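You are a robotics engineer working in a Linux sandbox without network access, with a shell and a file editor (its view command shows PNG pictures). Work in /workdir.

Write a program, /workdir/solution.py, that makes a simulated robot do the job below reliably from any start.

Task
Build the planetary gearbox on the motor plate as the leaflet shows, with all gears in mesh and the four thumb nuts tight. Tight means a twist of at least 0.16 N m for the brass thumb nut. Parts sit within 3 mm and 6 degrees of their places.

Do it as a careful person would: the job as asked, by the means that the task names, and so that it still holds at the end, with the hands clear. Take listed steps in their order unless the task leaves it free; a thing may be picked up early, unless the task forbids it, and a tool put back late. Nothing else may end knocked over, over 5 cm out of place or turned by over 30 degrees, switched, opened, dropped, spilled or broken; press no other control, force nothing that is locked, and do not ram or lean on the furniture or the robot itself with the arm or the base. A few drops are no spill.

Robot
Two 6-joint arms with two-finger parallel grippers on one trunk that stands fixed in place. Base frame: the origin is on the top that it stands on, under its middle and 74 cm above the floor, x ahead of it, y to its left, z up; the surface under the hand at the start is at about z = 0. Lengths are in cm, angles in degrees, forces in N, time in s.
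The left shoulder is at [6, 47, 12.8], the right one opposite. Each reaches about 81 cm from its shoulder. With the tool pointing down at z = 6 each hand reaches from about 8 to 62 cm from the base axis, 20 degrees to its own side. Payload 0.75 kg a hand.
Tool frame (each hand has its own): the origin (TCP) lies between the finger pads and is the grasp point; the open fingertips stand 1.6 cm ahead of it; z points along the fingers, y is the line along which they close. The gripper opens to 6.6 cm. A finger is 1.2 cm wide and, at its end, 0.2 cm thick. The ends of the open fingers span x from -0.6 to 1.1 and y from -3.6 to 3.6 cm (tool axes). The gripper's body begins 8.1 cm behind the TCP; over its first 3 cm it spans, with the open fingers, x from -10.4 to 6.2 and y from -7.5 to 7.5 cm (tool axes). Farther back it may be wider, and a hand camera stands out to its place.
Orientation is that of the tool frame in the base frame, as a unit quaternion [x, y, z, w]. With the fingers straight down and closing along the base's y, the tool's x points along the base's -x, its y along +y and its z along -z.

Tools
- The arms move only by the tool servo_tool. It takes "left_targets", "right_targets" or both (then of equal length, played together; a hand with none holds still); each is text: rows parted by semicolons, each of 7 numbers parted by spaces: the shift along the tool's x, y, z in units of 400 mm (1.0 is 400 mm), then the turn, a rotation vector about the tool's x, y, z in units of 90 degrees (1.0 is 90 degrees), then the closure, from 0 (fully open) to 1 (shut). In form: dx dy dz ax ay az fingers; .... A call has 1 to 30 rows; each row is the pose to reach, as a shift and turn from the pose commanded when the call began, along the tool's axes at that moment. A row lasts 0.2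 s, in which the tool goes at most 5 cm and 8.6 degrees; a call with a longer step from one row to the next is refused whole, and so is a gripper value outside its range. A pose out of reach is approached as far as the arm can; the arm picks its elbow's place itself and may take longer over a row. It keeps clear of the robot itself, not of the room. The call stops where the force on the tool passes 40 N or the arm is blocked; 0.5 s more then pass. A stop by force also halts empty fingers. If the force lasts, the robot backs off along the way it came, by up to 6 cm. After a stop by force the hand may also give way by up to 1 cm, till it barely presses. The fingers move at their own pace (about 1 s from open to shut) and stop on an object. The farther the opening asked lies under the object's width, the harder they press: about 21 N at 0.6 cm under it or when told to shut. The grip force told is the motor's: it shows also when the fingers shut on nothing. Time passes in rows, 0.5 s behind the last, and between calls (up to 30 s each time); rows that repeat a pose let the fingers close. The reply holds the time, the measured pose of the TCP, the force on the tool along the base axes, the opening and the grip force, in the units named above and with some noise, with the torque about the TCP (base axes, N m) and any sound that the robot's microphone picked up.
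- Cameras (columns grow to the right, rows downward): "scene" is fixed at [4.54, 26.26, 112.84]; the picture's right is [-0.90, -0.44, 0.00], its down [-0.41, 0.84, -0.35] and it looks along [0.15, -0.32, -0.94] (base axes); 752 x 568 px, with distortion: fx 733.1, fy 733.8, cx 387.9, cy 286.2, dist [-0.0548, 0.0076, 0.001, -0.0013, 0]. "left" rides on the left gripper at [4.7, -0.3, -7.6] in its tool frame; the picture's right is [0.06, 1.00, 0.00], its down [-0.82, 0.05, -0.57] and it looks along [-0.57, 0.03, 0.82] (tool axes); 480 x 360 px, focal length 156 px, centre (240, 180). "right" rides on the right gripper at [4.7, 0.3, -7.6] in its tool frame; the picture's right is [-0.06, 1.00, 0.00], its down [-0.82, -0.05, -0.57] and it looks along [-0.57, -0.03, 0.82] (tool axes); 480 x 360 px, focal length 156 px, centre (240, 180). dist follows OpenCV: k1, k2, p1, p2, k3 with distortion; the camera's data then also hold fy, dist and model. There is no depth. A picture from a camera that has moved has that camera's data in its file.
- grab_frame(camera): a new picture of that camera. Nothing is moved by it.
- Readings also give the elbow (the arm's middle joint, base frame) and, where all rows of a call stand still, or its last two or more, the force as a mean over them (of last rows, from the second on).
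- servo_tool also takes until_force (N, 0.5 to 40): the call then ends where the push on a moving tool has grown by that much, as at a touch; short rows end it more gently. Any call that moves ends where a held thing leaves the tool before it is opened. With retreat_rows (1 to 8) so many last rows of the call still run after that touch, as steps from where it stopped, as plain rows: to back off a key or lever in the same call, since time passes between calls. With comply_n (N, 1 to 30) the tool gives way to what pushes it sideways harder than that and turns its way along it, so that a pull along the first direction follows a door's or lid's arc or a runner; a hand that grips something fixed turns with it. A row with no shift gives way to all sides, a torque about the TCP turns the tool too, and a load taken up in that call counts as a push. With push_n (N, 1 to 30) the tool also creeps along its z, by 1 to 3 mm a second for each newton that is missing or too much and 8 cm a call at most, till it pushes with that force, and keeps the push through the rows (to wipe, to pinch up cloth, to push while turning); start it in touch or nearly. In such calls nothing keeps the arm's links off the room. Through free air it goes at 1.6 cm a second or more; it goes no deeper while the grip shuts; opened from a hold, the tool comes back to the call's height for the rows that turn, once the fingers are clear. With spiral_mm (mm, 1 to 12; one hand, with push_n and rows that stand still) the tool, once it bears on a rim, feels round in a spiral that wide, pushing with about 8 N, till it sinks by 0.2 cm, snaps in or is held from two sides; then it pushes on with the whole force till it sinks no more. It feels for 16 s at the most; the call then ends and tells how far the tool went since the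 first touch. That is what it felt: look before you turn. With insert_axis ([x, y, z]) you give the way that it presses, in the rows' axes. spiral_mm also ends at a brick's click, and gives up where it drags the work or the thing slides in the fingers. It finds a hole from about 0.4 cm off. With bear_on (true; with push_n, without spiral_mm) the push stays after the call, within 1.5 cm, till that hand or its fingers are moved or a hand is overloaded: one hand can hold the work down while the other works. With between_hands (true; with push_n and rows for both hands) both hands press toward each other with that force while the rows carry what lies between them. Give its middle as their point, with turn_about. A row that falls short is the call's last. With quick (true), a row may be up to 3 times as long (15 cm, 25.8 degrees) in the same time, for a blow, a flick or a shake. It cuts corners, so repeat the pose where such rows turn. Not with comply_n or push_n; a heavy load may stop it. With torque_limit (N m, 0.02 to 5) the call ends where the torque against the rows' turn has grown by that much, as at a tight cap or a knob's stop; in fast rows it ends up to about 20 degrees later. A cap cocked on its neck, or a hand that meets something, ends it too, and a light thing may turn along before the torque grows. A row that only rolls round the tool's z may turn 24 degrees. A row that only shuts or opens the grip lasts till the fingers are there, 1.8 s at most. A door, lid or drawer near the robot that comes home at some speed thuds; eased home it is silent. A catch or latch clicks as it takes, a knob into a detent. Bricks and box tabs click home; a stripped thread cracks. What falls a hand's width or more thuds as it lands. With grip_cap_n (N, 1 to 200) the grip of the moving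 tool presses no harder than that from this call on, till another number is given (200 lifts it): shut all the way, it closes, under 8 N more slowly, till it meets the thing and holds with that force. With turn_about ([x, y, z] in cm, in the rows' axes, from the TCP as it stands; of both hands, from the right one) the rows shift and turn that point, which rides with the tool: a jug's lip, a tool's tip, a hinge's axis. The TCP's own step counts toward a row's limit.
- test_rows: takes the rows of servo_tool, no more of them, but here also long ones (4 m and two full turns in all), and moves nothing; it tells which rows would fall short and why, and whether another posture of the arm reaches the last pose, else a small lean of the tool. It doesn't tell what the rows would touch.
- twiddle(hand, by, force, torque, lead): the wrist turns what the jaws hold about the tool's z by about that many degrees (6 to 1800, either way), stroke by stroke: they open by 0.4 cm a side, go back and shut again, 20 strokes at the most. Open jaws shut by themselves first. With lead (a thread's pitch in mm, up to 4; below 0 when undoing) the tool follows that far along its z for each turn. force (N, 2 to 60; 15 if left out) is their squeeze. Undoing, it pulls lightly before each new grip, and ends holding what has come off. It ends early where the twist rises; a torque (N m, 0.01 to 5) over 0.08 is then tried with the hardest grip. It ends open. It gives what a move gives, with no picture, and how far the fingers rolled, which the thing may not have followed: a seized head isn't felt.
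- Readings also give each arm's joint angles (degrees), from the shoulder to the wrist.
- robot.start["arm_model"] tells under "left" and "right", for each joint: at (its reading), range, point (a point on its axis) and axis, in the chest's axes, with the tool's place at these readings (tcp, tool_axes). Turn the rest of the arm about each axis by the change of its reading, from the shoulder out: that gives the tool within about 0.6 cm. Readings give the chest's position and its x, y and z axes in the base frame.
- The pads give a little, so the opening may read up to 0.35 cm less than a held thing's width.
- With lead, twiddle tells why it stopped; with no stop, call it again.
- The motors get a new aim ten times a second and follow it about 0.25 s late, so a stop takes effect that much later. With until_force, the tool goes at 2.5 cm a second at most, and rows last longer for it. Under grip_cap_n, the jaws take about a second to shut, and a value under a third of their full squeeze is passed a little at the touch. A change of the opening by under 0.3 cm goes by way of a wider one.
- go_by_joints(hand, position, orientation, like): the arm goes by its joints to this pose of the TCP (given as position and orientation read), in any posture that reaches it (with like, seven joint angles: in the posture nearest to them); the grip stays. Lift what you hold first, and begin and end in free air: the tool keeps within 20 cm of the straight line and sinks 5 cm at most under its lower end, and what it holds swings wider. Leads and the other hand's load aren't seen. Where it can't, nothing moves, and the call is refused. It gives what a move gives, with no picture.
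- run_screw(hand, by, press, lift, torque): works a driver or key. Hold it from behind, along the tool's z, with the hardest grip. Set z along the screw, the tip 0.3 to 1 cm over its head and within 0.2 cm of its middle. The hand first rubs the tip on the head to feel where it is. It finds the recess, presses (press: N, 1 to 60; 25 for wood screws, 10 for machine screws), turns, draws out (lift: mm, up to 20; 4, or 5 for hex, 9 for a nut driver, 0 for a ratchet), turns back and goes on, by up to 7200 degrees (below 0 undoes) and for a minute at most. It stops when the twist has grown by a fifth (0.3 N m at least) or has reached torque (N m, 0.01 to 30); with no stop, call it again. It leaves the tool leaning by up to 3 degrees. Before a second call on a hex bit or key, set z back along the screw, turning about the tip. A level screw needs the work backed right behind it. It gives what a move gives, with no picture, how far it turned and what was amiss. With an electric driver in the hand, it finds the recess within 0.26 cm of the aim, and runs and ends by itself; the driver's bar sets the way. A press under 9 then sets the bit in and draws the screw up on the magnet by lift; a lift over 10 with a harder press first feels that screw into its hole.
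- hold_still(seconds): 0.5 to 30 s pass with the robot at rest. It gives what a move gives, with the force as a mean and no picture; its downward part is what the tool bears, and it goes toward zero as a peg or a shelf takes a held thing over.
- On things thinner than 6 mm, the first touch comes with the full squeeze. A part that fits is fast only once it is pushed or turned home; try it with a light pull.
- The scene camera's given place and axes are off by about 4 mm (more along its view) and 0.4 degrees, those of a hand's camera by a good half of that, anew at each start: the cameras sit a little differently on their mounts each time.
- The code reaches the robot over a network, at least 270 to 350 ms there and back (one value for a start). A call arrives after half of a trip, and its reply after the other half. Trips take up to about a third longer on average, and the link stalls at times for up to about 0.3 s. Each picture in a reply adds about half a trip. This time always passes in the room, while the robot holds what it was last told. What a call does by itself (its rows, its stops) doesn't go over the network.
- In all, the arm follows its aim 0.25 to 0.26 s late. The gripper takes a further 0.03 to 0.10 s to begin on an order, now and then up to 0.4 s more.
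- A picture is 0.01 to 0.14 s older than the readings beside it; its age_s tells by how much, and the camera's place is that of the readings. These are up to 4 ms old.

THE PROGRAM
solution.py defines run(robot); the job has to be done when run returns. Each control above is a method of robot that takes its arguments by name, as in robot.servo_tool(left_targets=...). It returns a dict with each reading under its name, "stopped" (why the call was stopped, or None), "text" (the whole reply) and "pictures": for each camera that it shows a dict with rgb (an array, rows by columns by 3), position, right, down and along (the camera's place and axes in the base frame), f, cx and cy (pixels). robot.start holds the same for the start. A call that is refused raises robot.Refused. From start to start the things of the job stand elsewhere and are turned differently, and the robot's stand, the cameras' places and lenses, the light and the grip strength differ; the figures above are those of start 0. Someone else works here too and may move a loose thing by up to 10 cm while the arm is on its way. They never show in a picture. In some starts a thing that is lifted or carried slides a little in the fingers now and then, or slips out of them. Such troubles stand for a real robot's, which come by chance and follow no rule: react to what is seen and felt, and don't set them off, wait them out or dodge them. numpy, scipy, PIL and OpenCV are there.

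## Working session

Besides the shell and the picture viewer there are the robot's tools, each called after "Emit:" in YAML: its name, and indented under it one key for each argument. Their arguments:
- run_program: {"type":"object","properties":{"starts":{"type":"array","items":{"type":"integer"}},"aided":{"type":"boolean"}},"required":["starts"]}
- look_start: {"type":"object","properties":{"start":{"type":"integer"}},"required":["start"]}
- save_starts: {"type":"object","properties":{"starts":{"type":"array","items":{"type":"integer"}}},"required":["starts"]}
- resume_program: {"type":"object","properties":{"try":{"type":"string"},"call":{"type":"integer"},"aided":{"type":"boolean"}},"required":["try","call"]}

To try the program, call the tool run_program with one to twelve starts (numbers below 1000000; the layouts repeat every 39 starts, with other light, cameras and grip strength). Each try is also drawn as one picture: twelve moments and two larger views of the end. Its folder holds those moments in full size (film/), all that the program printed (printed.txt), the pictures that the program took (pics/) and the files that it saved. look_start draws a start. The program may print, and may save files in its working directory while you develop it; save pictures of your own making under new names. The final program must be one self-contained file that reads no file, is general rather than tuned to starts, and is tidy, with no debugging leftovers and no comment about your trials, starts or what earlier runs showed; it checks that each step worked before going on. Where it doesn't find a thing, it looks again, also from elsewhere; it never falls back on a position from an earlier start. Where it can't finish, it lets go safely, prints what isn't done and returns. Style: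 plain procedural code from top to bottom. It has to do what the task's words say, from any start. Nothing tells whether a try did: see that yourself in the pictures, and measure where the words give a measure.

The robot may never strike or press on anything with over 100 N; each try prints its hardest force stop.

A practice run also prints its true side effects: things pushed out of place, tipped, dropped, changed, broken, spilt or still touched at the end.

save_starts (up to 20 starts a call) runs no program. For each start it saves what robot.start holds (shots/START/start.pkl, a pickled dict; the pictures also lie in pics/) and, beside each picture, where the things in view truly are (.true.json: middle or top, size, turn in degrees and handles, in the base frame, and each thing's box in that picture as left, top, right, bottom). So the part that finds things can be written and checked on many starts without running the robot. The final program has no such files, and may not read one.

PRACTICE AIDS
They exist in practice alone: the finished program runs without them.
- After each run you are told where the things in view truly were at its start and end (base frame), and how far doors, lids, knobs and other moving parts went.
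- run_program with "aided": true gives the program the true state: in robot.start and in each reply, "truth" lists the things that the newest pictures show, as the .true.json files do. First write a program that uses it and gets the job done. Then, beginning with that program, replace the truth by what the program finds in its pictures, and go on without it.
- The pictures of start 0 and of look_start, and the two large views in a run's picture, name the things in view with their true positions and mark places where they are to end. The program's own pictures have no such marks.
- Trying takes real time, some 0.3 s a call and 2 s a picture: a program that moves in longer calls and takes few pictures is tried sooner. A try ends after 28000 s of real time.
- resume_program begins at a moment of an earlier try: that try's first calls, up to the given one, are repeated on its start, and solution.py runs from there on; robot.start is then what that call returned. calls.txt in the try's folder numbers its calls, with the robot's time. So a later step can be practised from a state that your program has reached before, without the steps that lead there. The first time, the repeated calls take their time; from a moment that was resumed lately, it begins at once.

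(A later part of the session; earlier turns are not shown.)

```bash
cd /workdir; cat src/c_sight.py src/d_parts.py
```

```text
# ---------------------------------------------------------------- edges in the hand cameras' pictures

def project(view, camera, points):
    local = (points - camera[:3, 3]) @ camera[:3, :3]
    return local[..., :2] / np.maximum(local[..., 2:], 0.05) * view['f'] + view['centre']


def cover(view, camera, points, margin=5):
    """Blanks the part of the picture behind the hull of these points."""
    hull = cv2.convexHull(np.clip(project(view, camera, points), -4000, 4000).round().astype(np.int32))
    mask = np.zeros(view['image'].shape[:2], np.uint8)
    cv2.fillConvexPoly(mask, hull, 1)
    cv2.polylines(mask, [hull], True, 1, margin)
    view['image'][mask > 0] = np.nan


def plain_view(name, picture):
    """A picture, freed of its lens's distortion, with its camera where the robot says it is."""
    image, f, centre = picture['rgb'].astype(np.float32), picture['f'], np.array([picture['cx'], picture['cy']])
    if picture.get('dist') is not None:
        lens = np.array([[f, 0, centre[0]], [0, picture.get('fy', f), centre[1]], [0, 0, 1]])
        image = cv2.undistort(image, lens, np.array(picture['dist'], float), None, lens * [1, f / lens[1, 1], 1])
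    return {'name': name, 'image': cv2.GaussianBlur(image, (0, 0), 0.55), 'camera': given_camera(picture), 'f': f, 'centre': centre}


def place_view(view):
    """Puts a hand camera's view where the arm's errors, as known by now, say it was taken."""
    view['tool'] = true_tool(view['name'], view['q'])
    view['camera'] = view['tool'] @ camera_mount(view['name'])
    return view


def make_view(hand, picture, fingers=False):
    arm, view = ARM[hand], plain_view(hand, picture)
    view.update(q=inverse(hand, shifted(view['camera'], -arm['camera shift']) @ invert(arm['drawn mount'])))
    place_view(view)
    for side in () if fingers else (-1, 1):
        for corners in (FINGER_CORNERS, FINGER_BOSS):
            cover(view, camera_mount(hand), (corners + [0, arm['width'] / 2, 0]) * [1, side, 1], 3)
    return view


def sample(image, pixels):
    """The picture's colours at these pixels; nan where it is blanked or ends."""
    flat = pixels.reshape(-1, pixels.shape[-2], 2).astype(np.float32)
    colours = cv2.remap(image, flat, None, cv2.INTER_LINEAR, borderValue=[np.nan] * 4)
    return colours.reshape(pixels.shape[:-1] + image.shape[2:])


def edge_normals(view, camera, edges):
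    """Edges are rows of (point, tangent, colour weights); the normals point to their right."""
    pixels = project(view, camera, edges[:, :3])
    along = project(view, camera, edges[:, :3] + 1e-3 * edges[:, 3:6]) - pixels
    return pixels, along[:, ::-1] * [-1, 1] / (np.linalg.norm(along, axis=1, keepdims=True) + 1e-12)


def contrast(change, edges):
    """How strongly a change of colour across each edge is of the kind expected; any kind, if it has no weights."""
    weights = edges[:, None, 6:]
    return np.where(weights.any(-1), (change * weights).sum(-1), np.sqrt((change ** 2).mean(-1)))


def shade_gain(colours):
    """Edges in the shade count for more, by up to three times."""
    return np.clip(120 / (np.nan_to_num(colours.mean(-1), nan=120) + 20), 1, 3)


def snap(view, camera, edges, reach):
    """For each edge point, the best edge within reach pixels across it: pixel, normal and strength."""
    pixels, normals = edge_normals(view, camera, edges)
    steps = np.arange(-reach - 1, reach + 1.01, 0.5)
    colours = sample(view['image'], pixels[:, None] + steps[:, None] * normals[:, None])
    strength = contrast(colours[:, 2:] - colours[:, :-2], edges) * shade_gain(colours[:, len(steps) // 2, None])
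    steps = steps[1:-1]
    before, peak, after = strength[:, :-2], strength[:, 1:-1], strength[:, 2:]
    score = np.where((peak >= before) & (peak > after), peak, 0) * np.exp(-0.5 * (steps[1:-1] / reach) ** 2)
    rows, best = np.arange(len(edges)), score.argmax(1)
    before, peak, after = before[rows, best], peak[rows, best], after[rows, best]
    offsets = steps[1:-1][best] + np.nan_to_num(0.25 * (before - after) / np.minimum(before - 2 * peak + after, -1e-6))
    seen = np.isfinite(strength[:, len(steps) // 2])
    return pixels + offsets[:, None] * normals, normals, np.where(seen, np.where(score[rows, best] > 0, peak, 0), -1)


def fit_edges(views, cameras, edges, x, spread, reaches, faint=6.0, prior=None):
    """Moves x, from which cameras(x) places each view's camera in the model, till the edges lie on the pictures'."""
    prior = x if prior is None else prior
    for reach in reaches:
        models = [edges(camera) for camera in cameras(x)]
        found = [snap(view, camera, model, reach) for view, camera, model in zip(views, cameras(x), models)]
        strength = np.concatenate([one[2] for one in found])

        def misses(y):
            return np.concatenate([((project(view, camera, model[:, :3]) - one[0]) * one[1]).sum(1)
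                                   for view, camera, model, one in zip(views, cameras(y), models, found)])

        scale = max(reach / 5, 0.3)
        for _ in range(3):
            weights = (strength > faint) / np.hypot(scale, misses(x)) / 1.5
            x, information = solve(lambda y: np.r_[misses(y) * weights, (y - prior) / spread], x, 1)
    hits = (strength > faint) & (abs(misses(x)) < 0.8)
    return {'x': x, 'information': information, 'hits': hits, 'seen': strength >= 0,
            'share': hits.sum() / max((strength >= 0).sum(), 1)}


def line(start, end, count, weights=(0, 0, 0)):
    points = np.linspace(start, end, 2 * count + 1)[1::2]
    return np.c_[points, np.tile(np.r_[np.subtract(end, start), weights], (count, 1))]


def circle(radius, z, count, weights=(0, 0, 0), centre=(0, 0, 0)):
    angles = np.arange(count) * 2 * np.pi / count
    return np.c_[polar(radius, angles, z) + centre, polar(1, angles + np.pi / 2), np.tile(weights, (count, 1))]


def seat_camera(hand, pictures):
    """Finds how the hand's camera sits on its mount from the edges of the open fingers."""
    arm, edges = ARM[hand], []
    for start, end in FINGER_EDGES + [0, FULL_OPENING / 2, 0]:
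        start, end = start + 0.12 * (end - start), end + 0.15 * (start - end)
        edges += [line(start, end, 30, [-1, 0, 0]), line(end * [1, -1, 1], start * [1, -1, 1], 30, [-1, 0, 0])]
    views = [make_view(hand, picture, True) for picture in pictures]
    fit = fit_edges(views, lambda x: [arm['drawn mount'] @ twist(x)] * len(views), lambda camera: np.concatenate(edges),
                    np.zeros(6), np.r_[[0.15 * DEG] * 3, [0.25] * 3], (14, 8, 4, 2, 2), 15)
    arm['mount'] = arm['drawn mount'] @ twist(fit['x'])
    return fit['share'] > 0.6


# ---------------------------------------------------------------- the plate, and the arms' errors seen against it

def plate_frame(place=None):
    x, y, yaw = JOB['plate'] if place is None else place
    return pose(rot_z(yaw), [x, y, PLATE_TOP])


def plate_edges(camera):
    """The plate's outline: the lower edge of the sides that face the camera, the upper edge of the others."""
    edges = []
    for angle in np.arange(4) * np.pi / 2:
        out, along = polar(1, angle), polar(PLATE_HALF - 0.15, angle + np.pi / 2)
        middle = out * PLATE_HALF - UP * PLATE_THICK * (camera[:3, 3] @ out > PLATE_HALF)
        edges.append(line(middle - along, middle + along, 50, [1, 0, 0]))
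    return np.concatenate(edges)


def fit_plate(view, camera, reaches, spread):
    fit = fit_edges([view], lambda x: [camera @ twist(x)], plate_edges, np.zeros(6), spread, reaches, 10)
    fit['camera'] = camera @ twist(fit['x'])
    fit['sides'] = int((fit['hits'].reshape(4, -1).sum(1) >= 8).sum())
    return fit


def calibrate(rounds=4):
    """Fits both arms' errors and the plate's place to all sightings of the plate."""
    def misses(x):
        to_plate, out = invert(plate_frame(x[40:])), []
        for sighting in JOB['sightings']:
            hand = sighting['hand']
            errors = x[20 * HANDS.index(hand):][:20]
            camera = to_plate @ true_tool(hand, sighting['q'], errors) @ camera_mount(hand, errors)
            out.append(sighting['root'] @ untwist(invert(sighting['camera']) @ camera))
        return np.array(out)

    x = np.r_[ARM['left']['errors'], ARM['right']['errors'], JOB['plate']]
    prior, spread = np.r_[np.zeros(40), JOB['plate guess']], np.r_[ERROR_SPREAD, ERROR_SPREAD, 3, 3, 0.1]
    weights = 1
    for _ in range(rounds):
        x, _ = solve(lambda y: np.r_[(y - prior) / spread, (weights * misses(y)).ravel()], x, 1)
        weights = 1 / np.sqrt(1 + (misses(x) ** 2).sum(1, keepdims=True) / 30)
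    ARM['left']['errors'], ARM['right']['errors'], JOB['plate'] = x[:20], x[20:40], x[40:]


def note_sighting(view, fit):
    scatter = np.linalg.inv(fit['information']) + np.diag(np.r_[[0.06 * DEG] * 3, [0.02] * 3] ** 2)
    JOB['sightings'].append({'hand': view['name'], 'q': view['q'], 'camera': fit['camera'],
                             'root': np.linalg.cholesky(np.linalg.inv(scatter)).T})


# ---------------------------------------------------------------- the parts' outlines

LIGHTER, REDDER, BLUER, ANY = np.full(3, 1 / 3), np.array([1, -0.5, -0.5]), np.array([0, -0.5, 1.0]), np.zeros(3)

# A part in any pose. tint: how its surroundings differ from it in colour; top and foot: the circles on its faces;
# fallen and stray: how well its outline has to fit before it counts as fallen over, or as lying on the gearbox.
SEAL = [(0.912, -REDDER), (0.6, REDDER)]
LOOKS = {
    'sun': dict(tint=np.array([-0.7, 0.3, 0.7]), top=[(0.26, LIGHTER)], foot=[(0.26, LIGHTER)], fallen=1.15, stray=0.3),
    'bearing': dict(tint=ANY, top=SEAL, foot=SEAL, fallen=1.15, stray=0.4),
    'planet': dict(tint=np.array([0.7, 0, -1]), top=[(0.75, LIGHTER), (1.48, ANY)], foot=[(1.12, LIGHTER)] * 2, fallen=1.3, stray=0.3),
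    'spacer': dict(tint=LIGHTER, top=[], foot=[], fallen=1.75, stray=0.39),
    'nut': dict(tint=BLUER, top=[(0.41, LIGHTER)], foot=[(0.45, LIGHTER)], fallen=1.0, stray=0.26)}


def cylinder(camera, radius, low, high, count, weights):
    """The silhouette of a cylinder round the z axis: a half of each rim and its two sides."""
    distance, bearing, edges = np.hypot(*camera[:2, 3]), np.arctan2(camera[1, 3], camera[0, 3]), []
    for z, end in ((high, 1), (low, -1)):
        rim, over = circle(radius, z, count, weights), np.sign(camera[2, 3] - z)
        rim[:, 3:6] *= over
        edges.append(rim[(rim[:, :2] @ camera[:2, 3] > radius ** 2) != (over == end)])
    if distance > 1.5 * radius:
        half, count = np.arccos(radius / distance), int(np.clip((high - low) * 6, 6, 12))
        edges += [line(polar(radius, bearing + half, low), polar(radius, bearing + half, high), count, weights),
                  line(polar(radius, bearing - half, high), polar(radius, bearing - half, low), count, weights)]
    return np.concatenate(edges)


def part_edges(kind, camera):
    """The edges of a part that stands at the origin, as this camera sees them."""
    top = PARTS[kind]['height']
    if kind == 'sun':
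        edges = [circle(0.26, top - 0.1, 16, [1, 0, 0]), circle(0.94, top, 40)]
    elif kind == 'bearing':
        edges = [circle(0.912, top, 40, -REDDER), circle(0.6, top, 24, REDDER)]
    elif kind == 'planet':
        edges = [circle(0.75, top, 40, [0, 0, 1]), circle(1.48, top, 40)]
    elif kind == 'spacer':
        edges = [cylinder(camera, 0.65, 0, top, 32, LIGHTER), circle(0.46, top, 16, LIGHTER)]
    elif kind == 'nut':
        edges = [cylinder(camera, 1.16, 0.72, top, 32, weights) for weights in (BLUER, ANY)] + [circle(0.41, top, 32)]
    elif kind == 'ring':
        edges = [circle(7.17, top, 120, REDDER)]
    else:
        arm = np.concatenate([circle(1.04, top, 24, centre=[ORBIT, 0, 0])[np.r_[0:9, 16:24]],
                              circle(0.42, top, 12, [0, 0, 1], [ORBIT, 0, 0]),
                              line([1.2, -0.8, top], [2.7, -0.8, top], 5), line([2.7, 0.8, top], [1.2, 0.8, top], 5)])
        edges = [np.c_[arm[:, :3] @ rot_z(angle).T, arm[:, 3:6] @ rot_z(angle).T, arm[:, 6:]] for angle in np.arange(4) * np.pi / 2]
    return np.concatenate(edges)


def outline_edges(kind, camera):
    """The silhouette and the nearer face of a part at the origin, as a camera on any side of it sees them."""
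    part, looks, edges = PARTS[kind], LOOKS[kind], []
    discs = [(min(one[0], other[0]), one[1], other[1]) for one, other in zip(part['profile'], part['profile'][1:])]
    teeth_show = 'teeth' in part and abs(camera[2, 3]) > 0.7 * np.hypot(*camera[:2, 3])
    for disc in discs[int(teeth_show):]:
        outline = cylinder(camera, disc[0] - 0.02, *disc[1:], int(min(disc[0], 1.2) * 40), looks['tint'])
        rays = camera[:3, 3] - outline[:, :3]
        sight = outline[:, None, :3] + np.linspace(-3, 3, 61)[:, None] * (rays / np.linalg.norm(rays, axis=1, keepdims=True))[:, None]
        clear = np.ones(len(outline), bool)
        for radius, low, high in set(discs) - {disc}:
            clear &= ~((np.hypot(sight[..., 0], sight[..., 1]) < radius) & (sight[..., 2] > low) & (sight[..., 2] < high)).any(1)
        edges.append(outline[clear])
    for z, end, face in ((part['height'], 1, looks['top']), (0, -1, looks['foot'])):
        if (camera[2, 3] - z) * end > 0.25 * np.hypot(*camera[:2, 3]):
            edges += [circle(radius, z, 20, weights * end) for radius, weights in face]
    return np.concatenate(edges)


def standing(x):
    """The pose of an upright part from its x, y, z and turn."""
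    return pose(rot_z(x[3]), x[:3])


def resting(kind, x, tilt):
    """The pose of a part that rests with its middle over x, y on the height z, and its top tilted toward its turn."""
    lowest = min(z * np.cos(tilt) - radius * abs(np.sin(tilt)) for radius, z in PARTS[kind]['profile'])
    return standing(x) @ pose(rot_y(tilt), [-np.sin(tilt) * PARTS[kind]['height'] / 2, 0, -lowest])


def edge_scores(view, frame, edges, shifts):
    """How well a part's edges lie on the picture's, for each of these shifts of its pose."""
    camera = invert(frame) @ view['camera']
    normals = edge_normals(view, camera, edges)[1][:, None]
    pixels = project(view, camera, edges[:, None, :3] + shifts @ frame[:3, :3])
    right, left = (sample(view['image'], pixels + side * normals) for side in (0.8, -0.8))
    return np.nan_to_num(np.tanh(contrast(right - left, edges) * shade_gain((right + left) / 2) / 40)).mean(0)


def best_match(view, kind, place, reach, turns, tilt=None):
    """Slides and turns a part's edges, or with a tilt its outline, over the picture; gives where they fit best."""
    span, best = np.arange(-reach, reach + 1e-6, 0.08), (-1, place)
    shifts = np.stack(np.meshgrid(span, span, [0]), -1).reshape(-1, 3)
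    for turn in turns:
        frame = resting(kind, place + [0, 0, 0, turn], tilt or 0)
        edges = (part_edges if tilt is None else outline_edges)(kind, invert(frame) @ view['camera'])
        scores = edge_scores(view, frame, edges[::2], shifts)
        best = max(best, (scores.max(), place + np.r_[shifts[scores.argmax()], turn]), key=lambda one: one[0])
    return best[1]


def fit_part(view, kind, place, prior, spread, reaches=(3, 2, 1.5), tilt=None):
    spread = np.r_[spread, 0.2 if kind == 'brace' or np.sin(tilt or 0) > 0.1 else 1e-4]
    return fit_edges([view], lambda x: [invert(resting(kind, x, tilt or 0)) @ view['camera']],
                     lambda camera: (part_edges if tilt is None else outline_edges)(kind, camera), place, spread, reaches, prior=prior)


def fit_held(hand, view):
    """Corrects the pose of the held part in the tool's frame; where it isn't as it was taken, tries how it may have slid."""
    held, mount = ARM[hand]['held'], camera_mount(hand)
    spread = np.r_[[1.5 * DEG] * 2, 3 * DEG if held['kind'] == 'brace' else 1e-4, 0.25, 0.1, 0.1]

    def fit_near(grip, x):
        fit = fit_edges([view], lambda y: [invert(grip @ twist(y)) @ mount], lambda camera: part_edges(held['kind'], camera),
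                        x, spread, (5, 3, 2, 1.5), prior=np.zeros(6))
        return fit['share'], grip @ twist(fit['x'])

    share, grip = fit_near(held['taken'], untwist(invert(held['taken']) @ held['grip']))
    say('   held', untwist(invert(held['taken']) @ grip) * [57, 57, 57, 1, 1, 1], round(share, 2), ARM[hand]['width'])
    if share > 0.5:
        held['grip'] = grip
        return
    slides = [pose(rot_y(tilt * DEG), [x, 0, z + 1]) for x in (-0.4, 0, 0.4) for z in (-0.5, 0, 0.5) for tilt in (-8, 0, 8)]
    share, grip = max((fit_near(slide @ shifted(held['grip'], -UP), np.zeros(6)) for slide in slides), key=lambda fit: fit[0])
    if share > 0.72:
        say('   SLID', untwist(invert(held['taken']) @ grip) * [57, 57, 57, 1, 1, 1], round(share, 2))
        held['grip'] = held['taken'] = grip


def tooth_turn(view, frame, kind):
    """How far a gear's teeth are turned in this frame."""
    teeth, colour = PARTS[kind]['teeth'], {'sun': [1, 0, -1], 'planet': [0, 0, 1], 'ring': [-1, 1, 0]}[kind]
    angles = np.arange(teeth * 12) * np.pi / 6 / teeth
    points = apply(frame, polar(PARTS[kind]['pitch_radius'] + np.array([[-0.08], [0], [0.08]]), angles, TOOTH_TOP))
    values = (sample(view['image'], project(view, view['camera'], points)) @ colour).mean(0)
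    values -= np.mean([np.roll(values, k) for k in range(-6, 6)], 0)
    return np.angle(np.nansum(values * np.exp(1j * teeth * angles))) / teeth
```

```bash
cd /workdir; cat src/e_survey.py src/g_start.py
```

```text
# ---------------------------------------------------------------- finding things by their colours

def ground(view, pixels, z):
    """Where the rays through these pixels come down to the height z; nan for rays that stay high."""
    camera = view['camera']
    rays = (pixels - view['centre']) / view['f'] @ camera[:3, :2].T + camera[:3, 2]
    return camera[:3, 3] + rays * (z - camera[2, 3]) / np.where(rays[..., 2:] < -0.15, rays[..., 2:], np.nan)


def learn_wood(views):
    """The colour of the table's wood as each camera renders it, as ratios to its blue."""
    for name in {view['name'] for view in views}:
        grid = np.stack(np.meshgrid(np.arange(5, 42), np.arange(-60, 60), [0]), -1).reshape(1, -1, 3)
        colours = np.concatenate([sample(view['image'], project(view, view['camera'], grid))[0]
                                  for view in views if view['name'] == name])
        colours = colours[(colours[:, 2] > 50) & (colours[:, 0] < 215) & (colours[:, 0] > 1.22 * colours[:, 2])]
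        JOB['wood'][name] = np.median(colours / colours[:, 2:], 0) if len(colours) > 30 else np.array([1.5, 1.28, 1])


def colour_masks(view):
    """Sorts the pixels by how they differ from wood of the same blue and from the wood round them."""
    image = view['image'] + 3
    blue = image[..., 2]
    like = blue[..., None] * JOB['wood'][view['name']]
    like = np.where(like < 205, like, 205 + 50 * np.tanh((like - 205) / 50))
    warmth = (image[..., 0] - like[..., 0]) / (np.maximum(like[..., 0] - blue, 0) + 6)
    yellow = np.log(image[..., 1] / like[..., 1])
    red = np.log(image[..., 0] / like[..., 0]) - yellow
    light = np.log(image.mean(-1))
    wood = (warmth > -0.42) & (yellow < 0.25) & (abs(red) < 0.14) & (blue < 246) & (light > 3.5)
    weight = cv2.blur(np.float32(wood), (41, 41)) + 1e-3
    light -= (cv2.blur(np.float32(np.where(wood, light, 0)), (41, 41)) + 1e-3 * 5) / weight
    white = ((warmth < -0.55) | (blue >= 246)) & (red > -0.4) & (red < 0.05)
    table = (warmth > -0.42) & (abs(yellow) < 0.3) & (abs(red) < 0.3) & (blue < 250) & (light > -1.1)
    return {'wood': wood & (light > -0.9), 'flat': table | (red < -0.45), 'grey': white & (light < -0.2),
            'sun': (red > 0.2) & (yellow > 0.05), 'bearing': (red > 0.08) & (yellow < -0.03),
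            'nut': (yellow > 0.28) & (red < 0.2), 'spacer': (light < -0.85) & (yellow < 0.15) & (abs(red) < 0.45),
            'planet': white & (light > -0.9), 'brace': white & (light > -0.5), 'ring': red < -0.45}


def mask_of(view, name):
    """A colour mask of a view as a picture that is nan where the view is blanked."""
    if 'masks' not in view:
        view['masks'] = colour_masks(view)
    return view['masks'][name] + 0 * view['image'][..., 0]


def from_above(view, name, xs, ys, z):
    """A colour mask redrawn on a level grid."""
    points = np.dstack([*np.meshgrid(xs, ys, indexing='ij'), np.full((len(xs), len(ys)), z)])
    return sample(mask_of(view, name), project(view, view['camera'], points))


def spot_plate(view, near, reach):
    """Where round this place the picture best shows a grey square of the plate's size with wood round it."""
    xs, ys = (np.arange(-half - 10, half + 10, 0.25) + middle for middle, half in zip(near, reach))
    grey, wood = (np.nan_to_num(from_above(view, name, xs, ys, PLATE_TOP)) for name in ('grey', 'wood'))
    inner, outer = (60, 60), (72, 72)
    border = (cv2.blur(wood, outer) * 72 ** 2 - cv2.blur(wood, inner) * 60 ** 2) / (72 ** 2 - 60 ** 2)
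    score = (cv2.blur(grey - wood, inner) + 0.5 * border)[40:-40, 40:-40]
    row, column = np.unravel_index(score.argmax(), score.shape)
    return np.array([xs[row + 40], ys[column + 40], 0]), score.max()


def silhouette(view, kind, frame, margin=0.0):
    low, high = 0.7 * margin * np.array([-1, 1]) * (frame[2, 2] < 0.9) + [0, PARTS[kind]['height']]
    points = [polar(radius + margin, np.arange(24) * np.pi / 12, np.interp(z, [0, PARTS[kind]['height']], [low, high]))
              for radius, z in PARTS[kind]['profile']]
    return cv2.convexHull(np.float32(project(view, view['camera'], apply(frame, np.concatenate(points)))))[:, 0]


def wood_round(view, kind, frame):
    """The share of a part's surroundings that is bare table."""
    margin = 0.3 + 2.5 * np.linalg.norm(frame[:3, 3] - view['camera'][:3, 3]) / view['f']
    return np.nan_to_num(sample(mask_of(view, 'wood'), silhouette(view, kind, frame, margin))).mean()


def centroid(outline):
    moments = cv2.moments(outline)
    return np.array([moments['m10'], moments['m01']]) / max(moments['m00'], 1e-6)


def loose_part(kind, place, evidence, weight, arms):
    """An entry for the list of loose parts; arms is a complex number that turns four times as fast as the part."""
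    return {'kind': kind, 'place': place * [1, 1, 0], 'evidence': evidence, 'weight': weight, 'arms': weight * arms,
            'tilt': 0, 'tried': [], 'doubts': 0, 'relays': 0}


def match_patch(view, kind, hull, place, tilt):
    """Centres a part's silhouette on a patch; gives how well the two agree, and the part's place."""
    for _ in range(2):
        middle = centroid(silhouette(view, kind, resting(kind, place, tilt)))
        place = place + np.r_[(ground(view, centroid(hull), 1) - ground(view, middle, 1))[:2], 0, 0]
    if not np.isfinite(place).all():
        return 0, place
    frame = resting(kind, place, tilt)
    outline = silhouette(view, kind, frame)
    shared = cv2.intersectConvexConvex(hull, outline)[0]
    return shared / (cv2.contourArea(hull) + cv2.contourArea(outline) - shared) * wood_round(view, kind, frame) ** 3, place


def find_parts(view):
    """The patches that have a part's colour, size and shape, and wood round them."""
    found = []
    for kind, part in PARTS.items():
        mask = np.uint8(mask_of(view, kind) > 0)
        labels, boxes, middles = cv2.connectedComponentsWithStats(cv2.dilate(mask, np.ones((2, 2))))[1:]
        for label in np.flatnonzero(boxes[1:, 4] > 20) + 1:
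            middle = ground(view, middles[label], part['height'] / 2)
            distance = np.linalg.norm(middle - view['camera'][:3, 3])
            if not (distance < 0.42 * view['f'] and -12 < middle[0] < 80 and abs(middle[1]) < 90):
                continue
            pixels = np.argwhere((labels == label) & (mask > 0))[:, None, ::-1]
            hull = cv2.convexHull(np.float32(pixels + [[0.4, 0], [-0.4, 0], [0, 0.4], [0, -0.4]]).reshape(-1, 2))[:, 0]
            spread = (ground(view, pixels, middle[2]) - middle) @ [1, 1j, 0]
            start = np.r_[middle[:2], 0, np.angle(np.nansum(spread ** 2)) / 2]
            lies = [(0, 0)] + [(tilt, turn) for tilt in part.get('rests', ())[:1] for turn in (0, 90) if kind in JOB['lost']]
            match, place = max((match_patch(view, kind, hull, start + [0, 0, 0, turn * DEG], tilt * DEG) for tilt, turn in lies),
                               key=lambda one: one[0])
            if match > 0.35 and part['filled'][0] < len(pixels) / cv2.contourArea(hull) < part['filled'][1]:
                weight = (view['camera'][2, 3] / distance ** 2) ** 2
                found.append(dict(loose_part(kind, place[:3], match ** 2, weight, (spread ** 4).mean()),
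                                  pixel=project(view, view['camera'], place[:3] + UP * middle[2])))
    return found


def fallen_pose(view, kind, near):
    """The tilt and the place of a part that this picture shows fallen over rather than upright, or None."""
    fits = []
    for tilt in np.array((0,) + PARTS[kind]['rests']) * DEG:
        turns = np.arange(0, 360, 20 if np.sin(tilt) > 0.1 else 360) * DEG
        start = best_match(view, kind, np.r_[near[:3], 0], 1.2, turns, tilt)
        fit = fit_part(view, kind, start, start, [1, 1, 0.1], tilt=tilt)
        frame = resting(kind, fit['x'], tilt)
        score = fit['share'] + edge_scores(view, frame, outline_edges(kind, invert(frame) @ view['camera']), np.zeros((1, 3)))[0]
        fits.append((score + 0.1 * (tilt == 0), tilt, fit, frame))
    score, tilt, fit, frame = max(fits, key=lambda one: one[0])
    say('   rests', ['%.0f: %.2f %.2f' % (one[1] / DEG, one[0], one[2]['share']) for one in fits], round(wood_round(view, kind, frame), 2))
    return (tilt, fit['x']) if tilt and score > LOOKS[kind]['fallen'] and wood_round(view, kind, frame) > 0.6 else None


def radius_of(kind):
    return max(radius for radius, z in PARTS[kind]['profile'])


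def note_parts(view):
    """Adds what a picture shows to the list of loose parts."""
    for new in find_parts(view):
        for old in JOB['parts']:
            if old['kind'] == new['kind'] and np.linalg.norm(old['place'] - new['place']) < radius_of(new['kind']) + 1.1:
                for name in ('weight', 'evidence', 'arms'):
                    old[name] += new[name]
                old['place'] = old['place'] + (new['place'] - old['place']) * new['weight'] / old['weight']
                break
        else:
            if np.abs(new['place'][:2] - JOB['plate'][:2]).max() > PLATE_HALF:
                JOB['parts'].append(new)


def calibrate_on_parts(hand, views):
    """Fits the errors of an arm that is too far from the plate to the parts that the other cameras have placed."""
    marks = [(view, [new for new in find_parts(view) if any(old['kind'] == new['kind'] for old in JOB['parts'])]) for view in views]
    found = [new for view, some in marks for new in some]

    def places(errors):
        cameras = [dict(view, camera=true_tool(hand, view['q'], errors) @ camera_mount(hand, errors)) for view, some in marks]
        return np.array([ground(camera, new['pixel'], PARTS[new['kind']]['height'] / 2)[:2]
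                         for camera, (view, some) in zip(cameras, marks) for new in some])

    errors = ARM[hand]['errors']
    for scale in (5, 4, 3, 2, 1.5, 1, 1, 0.7) if found else ():
        goals = np.array([min((old['place'][:2] for old in JOB['parts'] if old['kind'] == new['kind']),
                              key=lambda one: np.linalg.norm(one - place)) for new, place in zip(found, places(errors))])
        weights = scale / (scale ** 2 + ((places(errors) - goals) ** 2).sum(1, keepdims=True))
        errors = solve(lambda x: np.r_[x / ERROR_SPREAD, np.nan_to_num(weights * (places(x) - goals)).ravel()], errors, 1)[0]
    ARM[hand]['errors'] = errors


# ---------------------------------------------------------------- the map of what stands on the table

MAP_X, MAP_Y = np.arange(-20, 90, 0.5), np.arange(-100, 100, 0.5)


def robot_posts():
    """The arms' feet and the scene camera's pole as upright tubes: x, y, inner radius, outer radius, top."""
    return [(*arm['shoulder'][:2], -9, radius, top) for arm in ARM.values() for radius, top in ((FOOT_RADIUS, FOOT_TOP), (7.3, 15))
            ] + [(0, 0, -9, 7.3, 3.5), (0, 0, -9, 5.8, 100)]


def map_table(views):
    """The room left at each height. Where no bare table is seen, something rises away from the robot like a leaflet."""
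    flat = np.array([from_above(view, 'flat', MAP_X, MAP_Y, 0) for view in views])
    x, y = np.meshgrid(MAP_X, MAP_Y, indexing='ij')
    near = np.array([np.hypot(x - view['camera'][0, 3], y - view['camera'][1, 3]) < 1.3 * view['camera'][2, 3] for view in views])
    free = (((flat > 0.5) & near).sum(0) > 0.45 * (np.isfinite(flat) & near).sum(0)) | (x < 0)
    free |= np.maximum(abs(x - JOB['plate'][0]), abs(y - JOB['plate'][1])) < PLATE_HALF + 2.5
    for part in JOB['parts']:
        free |= np.hypot(x - part['place'][0], y - part['place'][1]) < radius_of(part['kind']) + 1.7
    for post_x, post_y, _, radius, _ in robot_posts():
        free |= np.hypot(x - post_x, y - post_y) < radius + 1
    taken = cv2.morphologyEx(np.uint8(~free), cv2.MORPH_OPEN, np.ones((3, 3)))
    labels, boxes = cv2.connectedComponentsWithStats(taken)[1:3]
    taken |= cv2.morphologyEx(taken * (boxes[labels, 4] > 1500), cv2.MORPH_CLOSE, np.ones((21, 1)))
    heights = np.zeros(free.shape, np.float32)
    for row in range(1, len(MAP_X)):
        heights[row] = taken[row] * np.clip(heights[row - 1] + 0.5 * 1.7, 2.5, 22)
    layers = [np.uint8(heights > level) for level in range(24)]
    JOB['room'] = np.array([cv2.distanceTransform(1 - layer, cv2.DIST_L2, 3) - cv2.distanceTransform(layer, cv2.DIST_L2, 3)
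                            for layer in layers]) / 2


# ---------------------------------------------------------------- getting to know the table

# Where each hand looks from: heading and distance from its shoulder, and lean.
SURVEY = ((30, 19, 10), (10, 19, -12), (-20, 19, 10), (-45, 19, -12), (-70, 19, 10), (-100, 19, -12),
          (-85, 46, 10), (-45, 46, 10), (-5, 46, 10), (35, 46, 10))


def outward(hand):
    return 1 if hand == 'left' else -1


def park(hand):
    want_opening(hand, FULL_OPENING)
    travel(hand, stance_pose(hand, [outward(hand) * 5 * DEG, 22, 24, 0, 0]))


def take_turn(hand):
    """Gets the other hand out of this one's way."""
    if JOB['busy'] not in (None, hand):
        park(JOB['busy'])
    JOB['busy'] = hand


def survey(turn=0):
    """Pictures of the whole table from both hands and, with the hands drawn back, from the scene camera."""
    views = []
    for hand in HANDS:
        take_turn(hand)
        want_opening(hand, FULL_OPENING)
        for heading, distance, lean in SURVEY:
            travel(hand, stance_pose(hand, [outward(hand) * heading * DEG, distance, 29, turn * DEG, lean * DEG]))
            views.append(look(hand))
    take_turn(None)
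    return views + [plain_view('scene', JOB['robot'].grab_frame(camera='scene')['pictures']['scene'])]


def plate_viewpoint(hand, back, z, yaw, lean):
    """A pose that looks at the plate from this far back, or from farther and higher if the arm is too short."""
    offset = JOB['plate'][:2] - ARM[hand]['shoulder'][:2]
    for short in np.arange(0, 40, 0.5):
        far = min(short / 10, 1)
        slant = np.clip(np.arctan2(back + short + 7, z + 6 * far) - 20 * DEG, lean * DEG, 40 * DEG)
        tool = stance_pose(hand, [np.arctan2(offset[1], offset[0]), np.hypot(*offset) - back - short, z + 6 * far,
                                  yaw * (1 - 0.6 * far) * DEG, slant])
        if span(hand, tool) < LONGEST_SPAN - 1:
            break
    return tool


def learn_arm(hand):
    """Looks at the plate from several sides to find the arm's errors; gives the pictures."""
    take_turn(hand)
    views, count = [], 0
    for viewpoint in ((0, 19, 0, 0), (1, 16, 70, 0), (1, 16, -70, 0), (3, 16, 0, 20), (12, 24, 0, 0), (2, 18, 35, -10), (2, 18, -35, 10)):
        travel(hand, plate_viewpoint(hand, *viewpoint))
        views.append(look(hand))
        place = spot_plate(views[-1], JOB['plate'], (8, 8))[0]
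        fit = fit_plate(views[-1], invert(plate_frame(place)) @ views[-1]['camera'], (12, 8, 4, 2, 2),
                        np.r_[[0.08] * 3, [1.5] * 3] / (1 + (count > 0)))
        say(hand, 'plate', place, fit['x'] * [57, 57, 57, 1, 1, 1], fit['sides'], round(fit['share'], 2))
        if fit['sides'] >= 3 and fit['share'] > 0.68:
            note_sighting(views[-1], fit)
            calibrate()
            count += 1
        if count == 5:
            break
    if count >= 3:
        JOB['placers'].append(hand)
    say(hand, ARM[hand]['errors'][:6] / DEG, JOB['plate'])
    return views


def get_ready():
    """Finds the plate, the arms' errors, the parts and what stands in the way; False if the plate isn't found."""
    for hand in HANDS:
        seat_camera(hand, [JOB['robot'].start['pictures'][hand]])
        park(hand)
    for turn in (0, 40):
        views = survey(turn)
        learn_wood(views)
        guesses = [spot_plate(view, [30, 5], (17, 45)) for view in views]
        JOB['plate'] = JOB['plate guess'] = max(guesses, key=lambda guess: guess[1])[0]
        for hand in HANDS:
            if np.hypot(*(JOB['plate'] - ARM[hand]['shoulder'])[:2]) < 69:
                views += learn_arm(hand)
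        if JOB['placers']:
            break
        JOB['sightings'].clear()
    else:
        return False
    scene, (guess, _) = views[2 * len(SURVEY)], guesses[-1]
    JOB['scene shift'] = (JOB['plate'] - guess) * [1, 1, 0] * (np.hypot(*(JOB['plate'] - guess)[:2]) < 3)
    scene['camera'] = shifted(scene['camera'], JOB['scene shift'])
    for name in sorted(HANDS + ('scene',), key=lambda name: (name not in JOB['placers'], name != 'scene')):
        own = [view for view in views if view['name'] == name]
        if name in HANDS and name not in JOB['placers']:
            calibrate_on_parts(name, [place_view(view) for view in own])
        for view in own:
            note_parts(view if view is scene else place_view(view))
    map_table(views)
    return True
```

```bash
cd /workdir; cat src/f_plan.py src/g_stray.py
```

```text
# ---------------------------------------------------------------- poses and ways that touch nothing

JOINT_LIMITS = np.array([[-168, -100, 6, -168, -100, -166], [168, 66, 170, 168, 121, 166]]) * DEG
HOVER, OPEN_BY, RELAY_COST = 4.5, 2.2, 2.5
TURNS = np.arange(0, 360, 15) * DEG


def grid(xs, ys, zs):
    return np.stack(np.meshgrid(xs, ys, zs), -1).reshape(-1, 3)


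BODY = np.concatenate([grid(np.linspace(-2.3, 2.3, 4), np.linspace(-8.5, 8.5, 18), [-6.8]),
                       grid(np.linspace(2, 7, 6), np.linspace(-2.5, 2.5, 5), [-7.4, -11]),
                       grid(np.linspace(-10.5, -4, 6), np.linspace(-3.5, 3.5, 7), [-8.6]),
                       grid([-12.5], np.linspace(-3.5, 3.5, 7), [-10, -15])])


def gripper_points(opening):
    points = [BODY]
    for up in np.arange(0, 8, 0.6):
        xs = np.linspace(max(-0.15 - 0.39 * up, -2.8), 0.86 + 0.2 * up + (up > 5), 2 + int(up))
        ys = opening / 2 + np.array([0.1 * up, min(0.22 + 0.43 * up, 2.6)])
        points.append(grid(xs, np.r_[ys, -ys], [TIP - up]))
    return np.concatenate(points)


def seat_of(kind, index):
    """The middle of a fitted part's foot, in the plate's frame."""
    return polar(ORBIT * (PARTS[kind]['count'] == 4), (index + 0.5) * np.pi / 2, PARTS[kind]['seat'])


def gearbox_posts():
    """The pins and the fitted parts as upright tubes, in the plate's frame."""
    posts = [(*seat_of('nut', index)[:2], -9, 0.4, PIN_TOP) for index in range(4)]
    for kind, index in JOB['built']:
        x, y, z = seat_of(kind, index)
        if kind == 'brace':
            posts += [(*seat_of('nut', arm)[:2] * share, -9, 1.0, z + 1) for arm in range(4) for share in (0.3, 0.65, 1)]
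        else:
            posts += [(x, y, 6.3 if kind == 'ring' else -9, radius, z + top) for radius, top in PARTS[kind]['profile'][1:]]
    return np.array(posts)


def known_posts(apart_from=None, within=0.5):
    """The gearbox, the loose parts and the robot's own posts as upright tubes."""
    gearbox = gearbox_posts()
    gearbox[:, [0, 1, 4]] = apply(plate_frame(), gearbox[:, [0, 1, 4]])
    posts = [(*part['place'][:2], 6.3 if part['kind'] == 'ring' else -9, radius, part['place'][2] + top)
             for part in JOB['parts'] if part['evidence'] > 0.3 for radius, top in PARTS[part['kind']]['profile'][1:]]
    posts = np.r_[gearbox, posts + robot_posts()]
    return posts if apart_from is None else posts[np.hypot(*(posts[:, :2] - apart_from[:2]).T) > within]


def post_gaps(points, posts):
    """The gap between each point and each post; the posts are along the first axis."""
    x, y, z = np.moveaxis(np.float32(points), -1, 0)
    for post_x, post_y, inner, outer, top in np.float32(posts):
        distance = np.sqrt((x - post_x) ** 2 + (y - post_y) ** 2)
        yield np.maximum(np.maximum(distance - outer, inner - distance), z - top)


def gaps(points, posts):
    """For each set of points, the gap to the plate, its board, the unknown things and each post."""
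    x, y, z = np.moveaxis(np.float32(points), -1, 0)
    across, along = abs(x - JOB['plate'][0]), abs(y - JOB['plate'][1])
    cells = [np.clip(index, 0, size - 1).astype(int)
             for index, size in zip((z - 0.5, 2 * (x - MAP_X[0]) + 0.5, 2 * (y - MAP_Y[0]) + 0.5), JOB['room'].shape)]
    out = [np.maximum(np.maximum(across, along) - PLATE_HALF, z - PLATE_TOP),
           np.maximum(np.maximum(across - BOARD_HALF[0], along - BOARD_HALF[1]), z - 1.3),
           JOB['room'][tuple(cells)] - 0.8 - 0.08 * np.minimum(z, 12)]
    return np.stack([gap.min(-1) for some in (out, post_gaps(points, posts)) for gap in some], -1)


def placed(tools, points):
    tools = np.array(tools)
    return points @ tools[:, :3, :3].transpose(0, 2, 1) + tools[:, None, :3, 3]


def clear_way(hand, goal, lowest):
    """The lowest and shortest way to a pose that keeps the hand and its load clear of everything."""
    arm = ARM[hand]
    if JOB['room'] is None:
        return route(hand, tool_now(hand), goal, max(lowest, 17), 80)
    ways = [route(hand, tool_now(hand), goal, height, farthest)
            for height in (8, 12, 17, 22, 28) if height >= lowest for farthest in (80, 46, 34)]
    points, posts = gripper_points(arm['width'])[::2], known_posts()
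    if arm['held']:
        radii = np.linspace(0, radius_of(arm['held']['kind']) + 0.3, 6)[:, None]
        points = np.r_[points, apply(arm['held']['grip'], polar(radii, np.arange(20) * np.pi / 10).reshape(-1, 3))]

    def cost(way):
        tight = np.maximum(2 - gaps(placed(way, points), posts).min(0), 0)
        return (tight ** 2).sum() + 0.02 * len(way) + 0.01 * np.mean([tool[2, 3] for tool in way])

    return min(ways, key=cost)


def travel(hand, goal):
    """Goes to a pose, by a higher way if the first is stopped; False if it isn't reached or the load is lost."""
    for lowest in (0, 22):
        know_command(hand)
        if follow(hand, [joints_for(hand, tool) for tool in clear_way(hand, goal, lowest)]):
            return True
        if ARM[hand]['held'] and not holds(hand):
            return False
    return np.linalg.norm(tool_now(hand)[:3, 3] - goal[:3, 3]) < 2


def grasp(kind, style):
    """The tool's pose in the frame of a part; the style is its lean and, on the ring, the side of the middle."""
    (lean, side), (tip, along, _) = style, PARTS[kind]['grip']
    rotation = facing(45 * DEG * (kind == 'brace'), lean * DEG)
    return pose(rotation, np.array([0, side * RING_WALL, tip + 0.5 * abs(np.sin(lean * DEG))]) - rotation @ [along, 0, TIP])


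def width_of(part):
    """How wide a listed part is where it is taken."""
    return PARTS[part['kind']]['waist'][1] if part['tilt'] else PARTS[part['kind']]['grip'][2]


def fallen_grasp(kind, frame, yaw, lean, depth=0.45):
    """The tool's pose with its fingertips this far past the waist of a fallen part, or else just off the table."""
    waist, rotation = apply(frame, UP * PARTS[kind]['waist'][0]), facing(yaw, lean)
    depth = min(depth, (waist[2] - 0.1 - 0.5 * abs(np.sin(lean))) / np.cos(lean))
    return pose(rotation, waist - rotation @ [0.35, 0, TIP - depth])


def crowding(kind, place, tools, width):
    """For each of these poses of the tool round a part of this width, how close it comes to other things."""
    on_plate = place[2] > 3
    points = placed(tools, gripper_points(min(width + (0.8 if on_plate else OPEN_BY), FULL_OPENING)))
    posts = known_posts(place, 0.5 if on_plate else min(radius_of(kind) + 0.5, 3))
    posts = posts[np.hypot(*(posts[:, :2] - place[:2]).T) - posts[:, 3] < 20]
    room = np.c_[gaps(points, posts)[:, int(on_plate):], points[:, :len(BODY), 2].min(1) - 1]
    return (4 * np.maximum(0.9 - room, 0) ** 2 + 5 * (room < 0.1)).sum(1)


def strain(hand, tool, headroom=2.5):
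    """How awkward a pose, and one that much higher, is for the arm; inf where it can't take them."""
    longest = max(span(hand, tool), span(hand, shifted(tool, UP * headroom)))
    q = joints_for(hand, tool) if longest < LONGEST_SPAN else JOINT_LIMITS[0]
    return 0.3 * max(longest - 58.5, 0) + 0.15 * q[5] ** 2 if ((q > JOINT_LIMITS[0]) & (q < JOINT_LIMITS[1])).all() else np.inf


def grasp_options(kind, place, turn, headroom=2.5, hands=HANDS):
    """For each hand and style, the cost and the turn of the best grasp of a part that stands at this place."""
    turns, options = turn + TURNS[::6 if kind == 'brace' else 1], {}
    for style in [(lean, side) for lean in (0, 10, -10, 20, -20, 30, -30, 40) for side in ((-1, 1) if kind == 'ring' else (0,))]:
        tools = [standing(np.r_[place, one]) @ grasp(kind, style) for one in turns]
        shared = crowding(kind, place, tools, PARTS[kind]['grip'][2]) + (style[0] / (16 if place[2] > 3 else 35)) ** 2
        for hand in hands:
            costs = shared + [strain(hand, tool, headroom) for tool in tools]
            if costs.min() < np.inf:
                options[hand, style] = costs.min(), turns[costs.argmin()]
    return options


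def doubt(part, key):
    """What its earlier misses add to the cost of taking a part with this hand and style."""
    return len(part['tried']) + part['tried'].count(key) + 3 * part['doubts'] + 2 * (part['evidence'] < 1.5)


def pick_options(part):
    x, y = min(((part['place'] - arm['shoulder'])[:2] for arm in ARM.values()), key=np.linalg.norm)
    options = grasp_options(part['kind'], part['place'], np.angle(part['arms']) / 4 if part['kind'] == 'brace' else np.arctan2(y, x))
    return {key: (cost + doubt(part, key), turn) for key, (cost, turn) in options.items()}


def seat_options(kind, index):
    options = grasp_options(kind, apply(plate_frame(), seat_of(kind, index)), JOB['plate'][2] + 45 * DEG,
                            PIN_TOP + 0.5 - PARTS[kind]['seat'], JOB['placers'])
    return {key: value for key, value in options.items() if kind != 'nut' or key[1][0] == 0}


def best_pair(first, second):
    """The cost, and the hand and style, of the best grip that serves at both ends of a move."""
    return min(((first[key][0] + second[key][0], key) for key in first if key in second), default=(np.inf, None))


def free_spots(kind, hands, near):
    """The ten best bare places on the table for these hands."""
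    spots = grid(np.arange(9, 52, 3.0), np.arange(-45, 46, 3.0), [0])
    room = gaps(spots[:, None], known_posts()).min(1) - radius_of(kind)
    room -= 9 * (np.abs(spots[:, :2] - JOB['plate'][:2]).max(1) < PLATE_HALF + radius_of(kind) + 4)
    costs = 0.03 * np.linalg.norm(spots - near, axis=1) + np.maximum(4.5 - room, 0) ** 2
    for hand in hands:
        costs += (0.1 * (np.hypot(*(spots[:, :2] - ARM[hand]['shoulder'][:2]).T) - 37)) ** 2
    return [spots[k] for k in np.argsort(costs)[:10] if room[k] > 1]


def candidates(kind):
    """The listed parts of a kind, the surest first."""
    return sorted((part for part in JOB['parts'] if part['kind'] == kind and part['evidence'] > 0.12),
                  key=lambda part: (part['doubts'], -part['evidence']))


def righting_moves(part):
    """The ways to take a fallen part with the hand leaning one way and set it down with the hand leaning the other."""
    kind, tilt, moves = part['kind'], part['tilt'], []
    wanted = min(tilt + 10 * DEG, (95 if kind == 'planet' else 80) * DEG)
    for turn in part['turn'] + TURNS[::1 if tilt > 3 else 12 if kind in ('spacer', 'bearing') else 24]:
        frame = resting(kind, np.r_[part['place'], turn], tilt)
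        for side, lean, swing in ((0, -50, 95), (0, -35, 80), (0, -15, 60), (0, 10, 35), (1, 43, 95), (1, 25, 60), (1, 0, 35)):
            tool, swing = fallen_grasp(kind, frame, turn + side * np.pi, lean * DEG), min(swing * DEG, wanted)
            shared = crowding(kind, part['place'], [tool], width_of(part))[0] + 7 * (wanted - swing)
            for key in ((hand, (lean, side)) for hand in HANDS):
                moves.append({'cost': shared + strain(key[0], tool, 4) + doubt(part, key), 'part': part, 'key': key, 'turn': turn,
                              'hold': invert(frame) @ tool, 'tilt': tilt - swing, 'spots': []})
    return moves


def choose_move(kind):
    """The easiest next move for a part of this kind: onto the plate, to a spot from which it gets there, or upright."""
    free = [index for index in range(PARTS[kind]['count']) if (kind, index) not in JOB['built']]
    parts = candidates(kind)[:len(free)]
    seats = {index: seat_options(kind, index) for index in free}
    easiest = min(seats.values(), key=lambda options: min(options.values(), default=(np.inf,)))
    picks = [(part, pick_options(part)) for part in parts if not part['tilt']]
    moves = [move for part in parts if part['tilt'] for move in righting_moves(part)]
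    for part, options in picks:
        for index in free:
            cost, key = best_pair(options, seats[index])
            if key:
                moves.append({'cost': cost, 'part': part, 'key': key, 'turn': options[key][1], 'hold': grasp(kind, key[1]),
                              'index': index, 'end turn': seats[index][key][1]})
    for part, options in picks if easiest else ():
        least = min(options.values(), default=(np.inf,))[0] + min(easiest.values())[0] + RELAY_COST
        if least < min((move['cost'] for move in moves), default=np.inf):
            for spot in free_spots(kind, [min(one, key=one.get)[0] for one in (options, easiest)], part['place']):
                there = grasp_options(kind, spot, 0)
                cost, key = best_pair(options, there)
                if key:
                    moves.append({'cost': cost + best_pair(there, easiest)[0] + RELAY_COST + 3 * part['relays'], 'part': part,
                                  'key': key, 'turn': options[key][1], 'hold': grasp(kind, key[1]), 'spots': [spot]})
    return min((move for move in moves if move['cost'] < np.inf), key=lambda move: move['cost'], default=None)


# ---------------------------------------------------------------- parts that have fallen onto the plate

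def in_sight(view, points):
    """Which of these points of the plate's frame the gearbox doesn't hide from a camera."""
    rays = view['camera'][:3, 3] - points
    line_of_sight = points[:, None] + np.arange(0.3, 6, 0.6)[:, None] * (rays / rays[:, 2:])[:, None]
    return np.min([gap.min(-1) for gap in post_gaps(line_of_sight, gearbox_posts())], 0) > 0


def likely_spots(views, kind):
    """The free places over the plate at which the pictures together show most of a part's colour."""
    span, shades = np.arange(-7.5, 7.6, 0.3), []
    spots = grid(span, span, np.arange(0.6, 6.1, 0.3))
    room = np.min([spots[:, 2], *post_gaps(spots, gearbox_posts())], 0)
    spots = spots[(room > 0.4) & (room < radius_of(kind) + 0.7)]
    for view in views:
        shade = cv2.GaussianBlur(view['image'] @ np.float32([-0.6, 1.6, -1] if kind == 'bearing' else LOOKS[kind]['tint']), (0, 0), 3)
        shade = np.concatenate([sample(shade, project(view, view['camera'], some)[None])[0] for some in np.array_split(spots, 4)])
        shades.append(np.where(in_sight(view, spots), shade, np.nan))
    shades = (np.nansum(shades, 0) + 0.5 * np.nanmedian(shades)) / (np.isfinite(shades).sum(0) + 0.5)
    best = []
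    for _ in range(6):
        best.append(spots[shades.argmin()])
        shades[np.linalg.norm(spots - best[-1], axis=1) < 1.2] = np.inf
    return best


def about_middle(kind, middle, tilt, turn):
    """The pose of a tilted part from the place of its middle."""
    return standing(np.r_[middle, turn]) @ pose(rot_y(tilt), 0) @ pose(np.eye(3), -UP * PARTS[kind]['height'] / 2)


def best_lie(views, kind, middle, axes, step):
    """Tries a part with each of these tilts and turns at the places round this one; gives the score, middle, tilt and turn of the best."""
    span = np.arange(-2, 3) * step
    shifts, best = grid(span, span, span), (-1,)
    clear = [in_sight(view, middle + UP * 0.3 + polar(0.6, TURNS)).mean() for view in views]
    for tilt, turn in axes:
        frame = about_middle(kind, middle, tilt, turn)
        scores = sum(weight * edge_scores(view, frame, outline_edges(kind, invert(frame) @ view['camera'])[::2], shifts)
                     for view, weight in zip(views, clear) if weight > 0.2) / (sum(clear) + 0.5)
        best = max(best, (np.max(scores), middle + shifts[np.argmax(scores)], tilt, turn), key=lambda one: one[0])
    return best


def stray_pose(views, kind):
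    """The score, middle, tilt and turn in the plate's frame of the best match for a part that lies loose on the gearbox."""
    axes = [(tilt, turn) for tilt in np.arange(0, 181, 30) * DEG
            for turn in np.linspace(0, 2 * np.pi, max(round(12 * np.sin(tilt)), 1), endpoint=False)]
    lies = []
    for spot in likely_spots(views, kind):
        score, middle, tilt, turn = best_lie(views, kind, spot, axes, 0.25)
        nearby = [(tilt + one * DEG, turn + other * DEG) for one in (-12, 0, 12) for other in (-24, -12, 0, 12, 24)]
        lies.append(best_lie(views, kind, middle, nearby, 0.1))
    say('   strays', [(round(one[0], 2), one[1], round(one[2] / DEG), round(one[3] / DEG)) for one in lies])
    say('   lies', JOB.update(lies=lies))
    return max(lies, key=lambda one: one[0])


def stray_grasp(hand, kind, frame):
    """The cost, the tool's pose in the part's frame and the opening of the best grasp of a part that has this pose on the gearbox."""
    radii, heights = np.transpose(PARTS[kind]['profile'])
    posts, grasps = known_posts()[:len(gearbox_posts())], []
    for yaw in TURNS:
        skew = facing(yaw)[:, 1] @ frame[:3, 2]
        width = 2 * (radii * np.sqrt(1 - skew ** 2) + abs(skew * (heights - PARTS[kind]['waist'][0]))).max()
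        opening = min(width + 0.8, FULL_OPENING)
        points = np.r_[gripper_points(opening), gripper_points(PARTS[kind]['waist'][1])]
        for lean, depth in ((lean, depth) for lean in (0, 20, -20) for depth in (0.7, 0.4, 0.1)):
            tool = fallen_grasp(kind, frame, yaw, lean * DEG, depth)
            tight = np.maximum(0.25 - gaps(placed([tool], points), posts), 0)
            grasps.append((12 * (tight ** 2).sum() + 3 * skew ** 2 + abs(lean) / 60 - depth + strain(hand, tool, 6), invert(frame) @ tool, opening))
    return min(grasps, key=lambda one: one[0])
```

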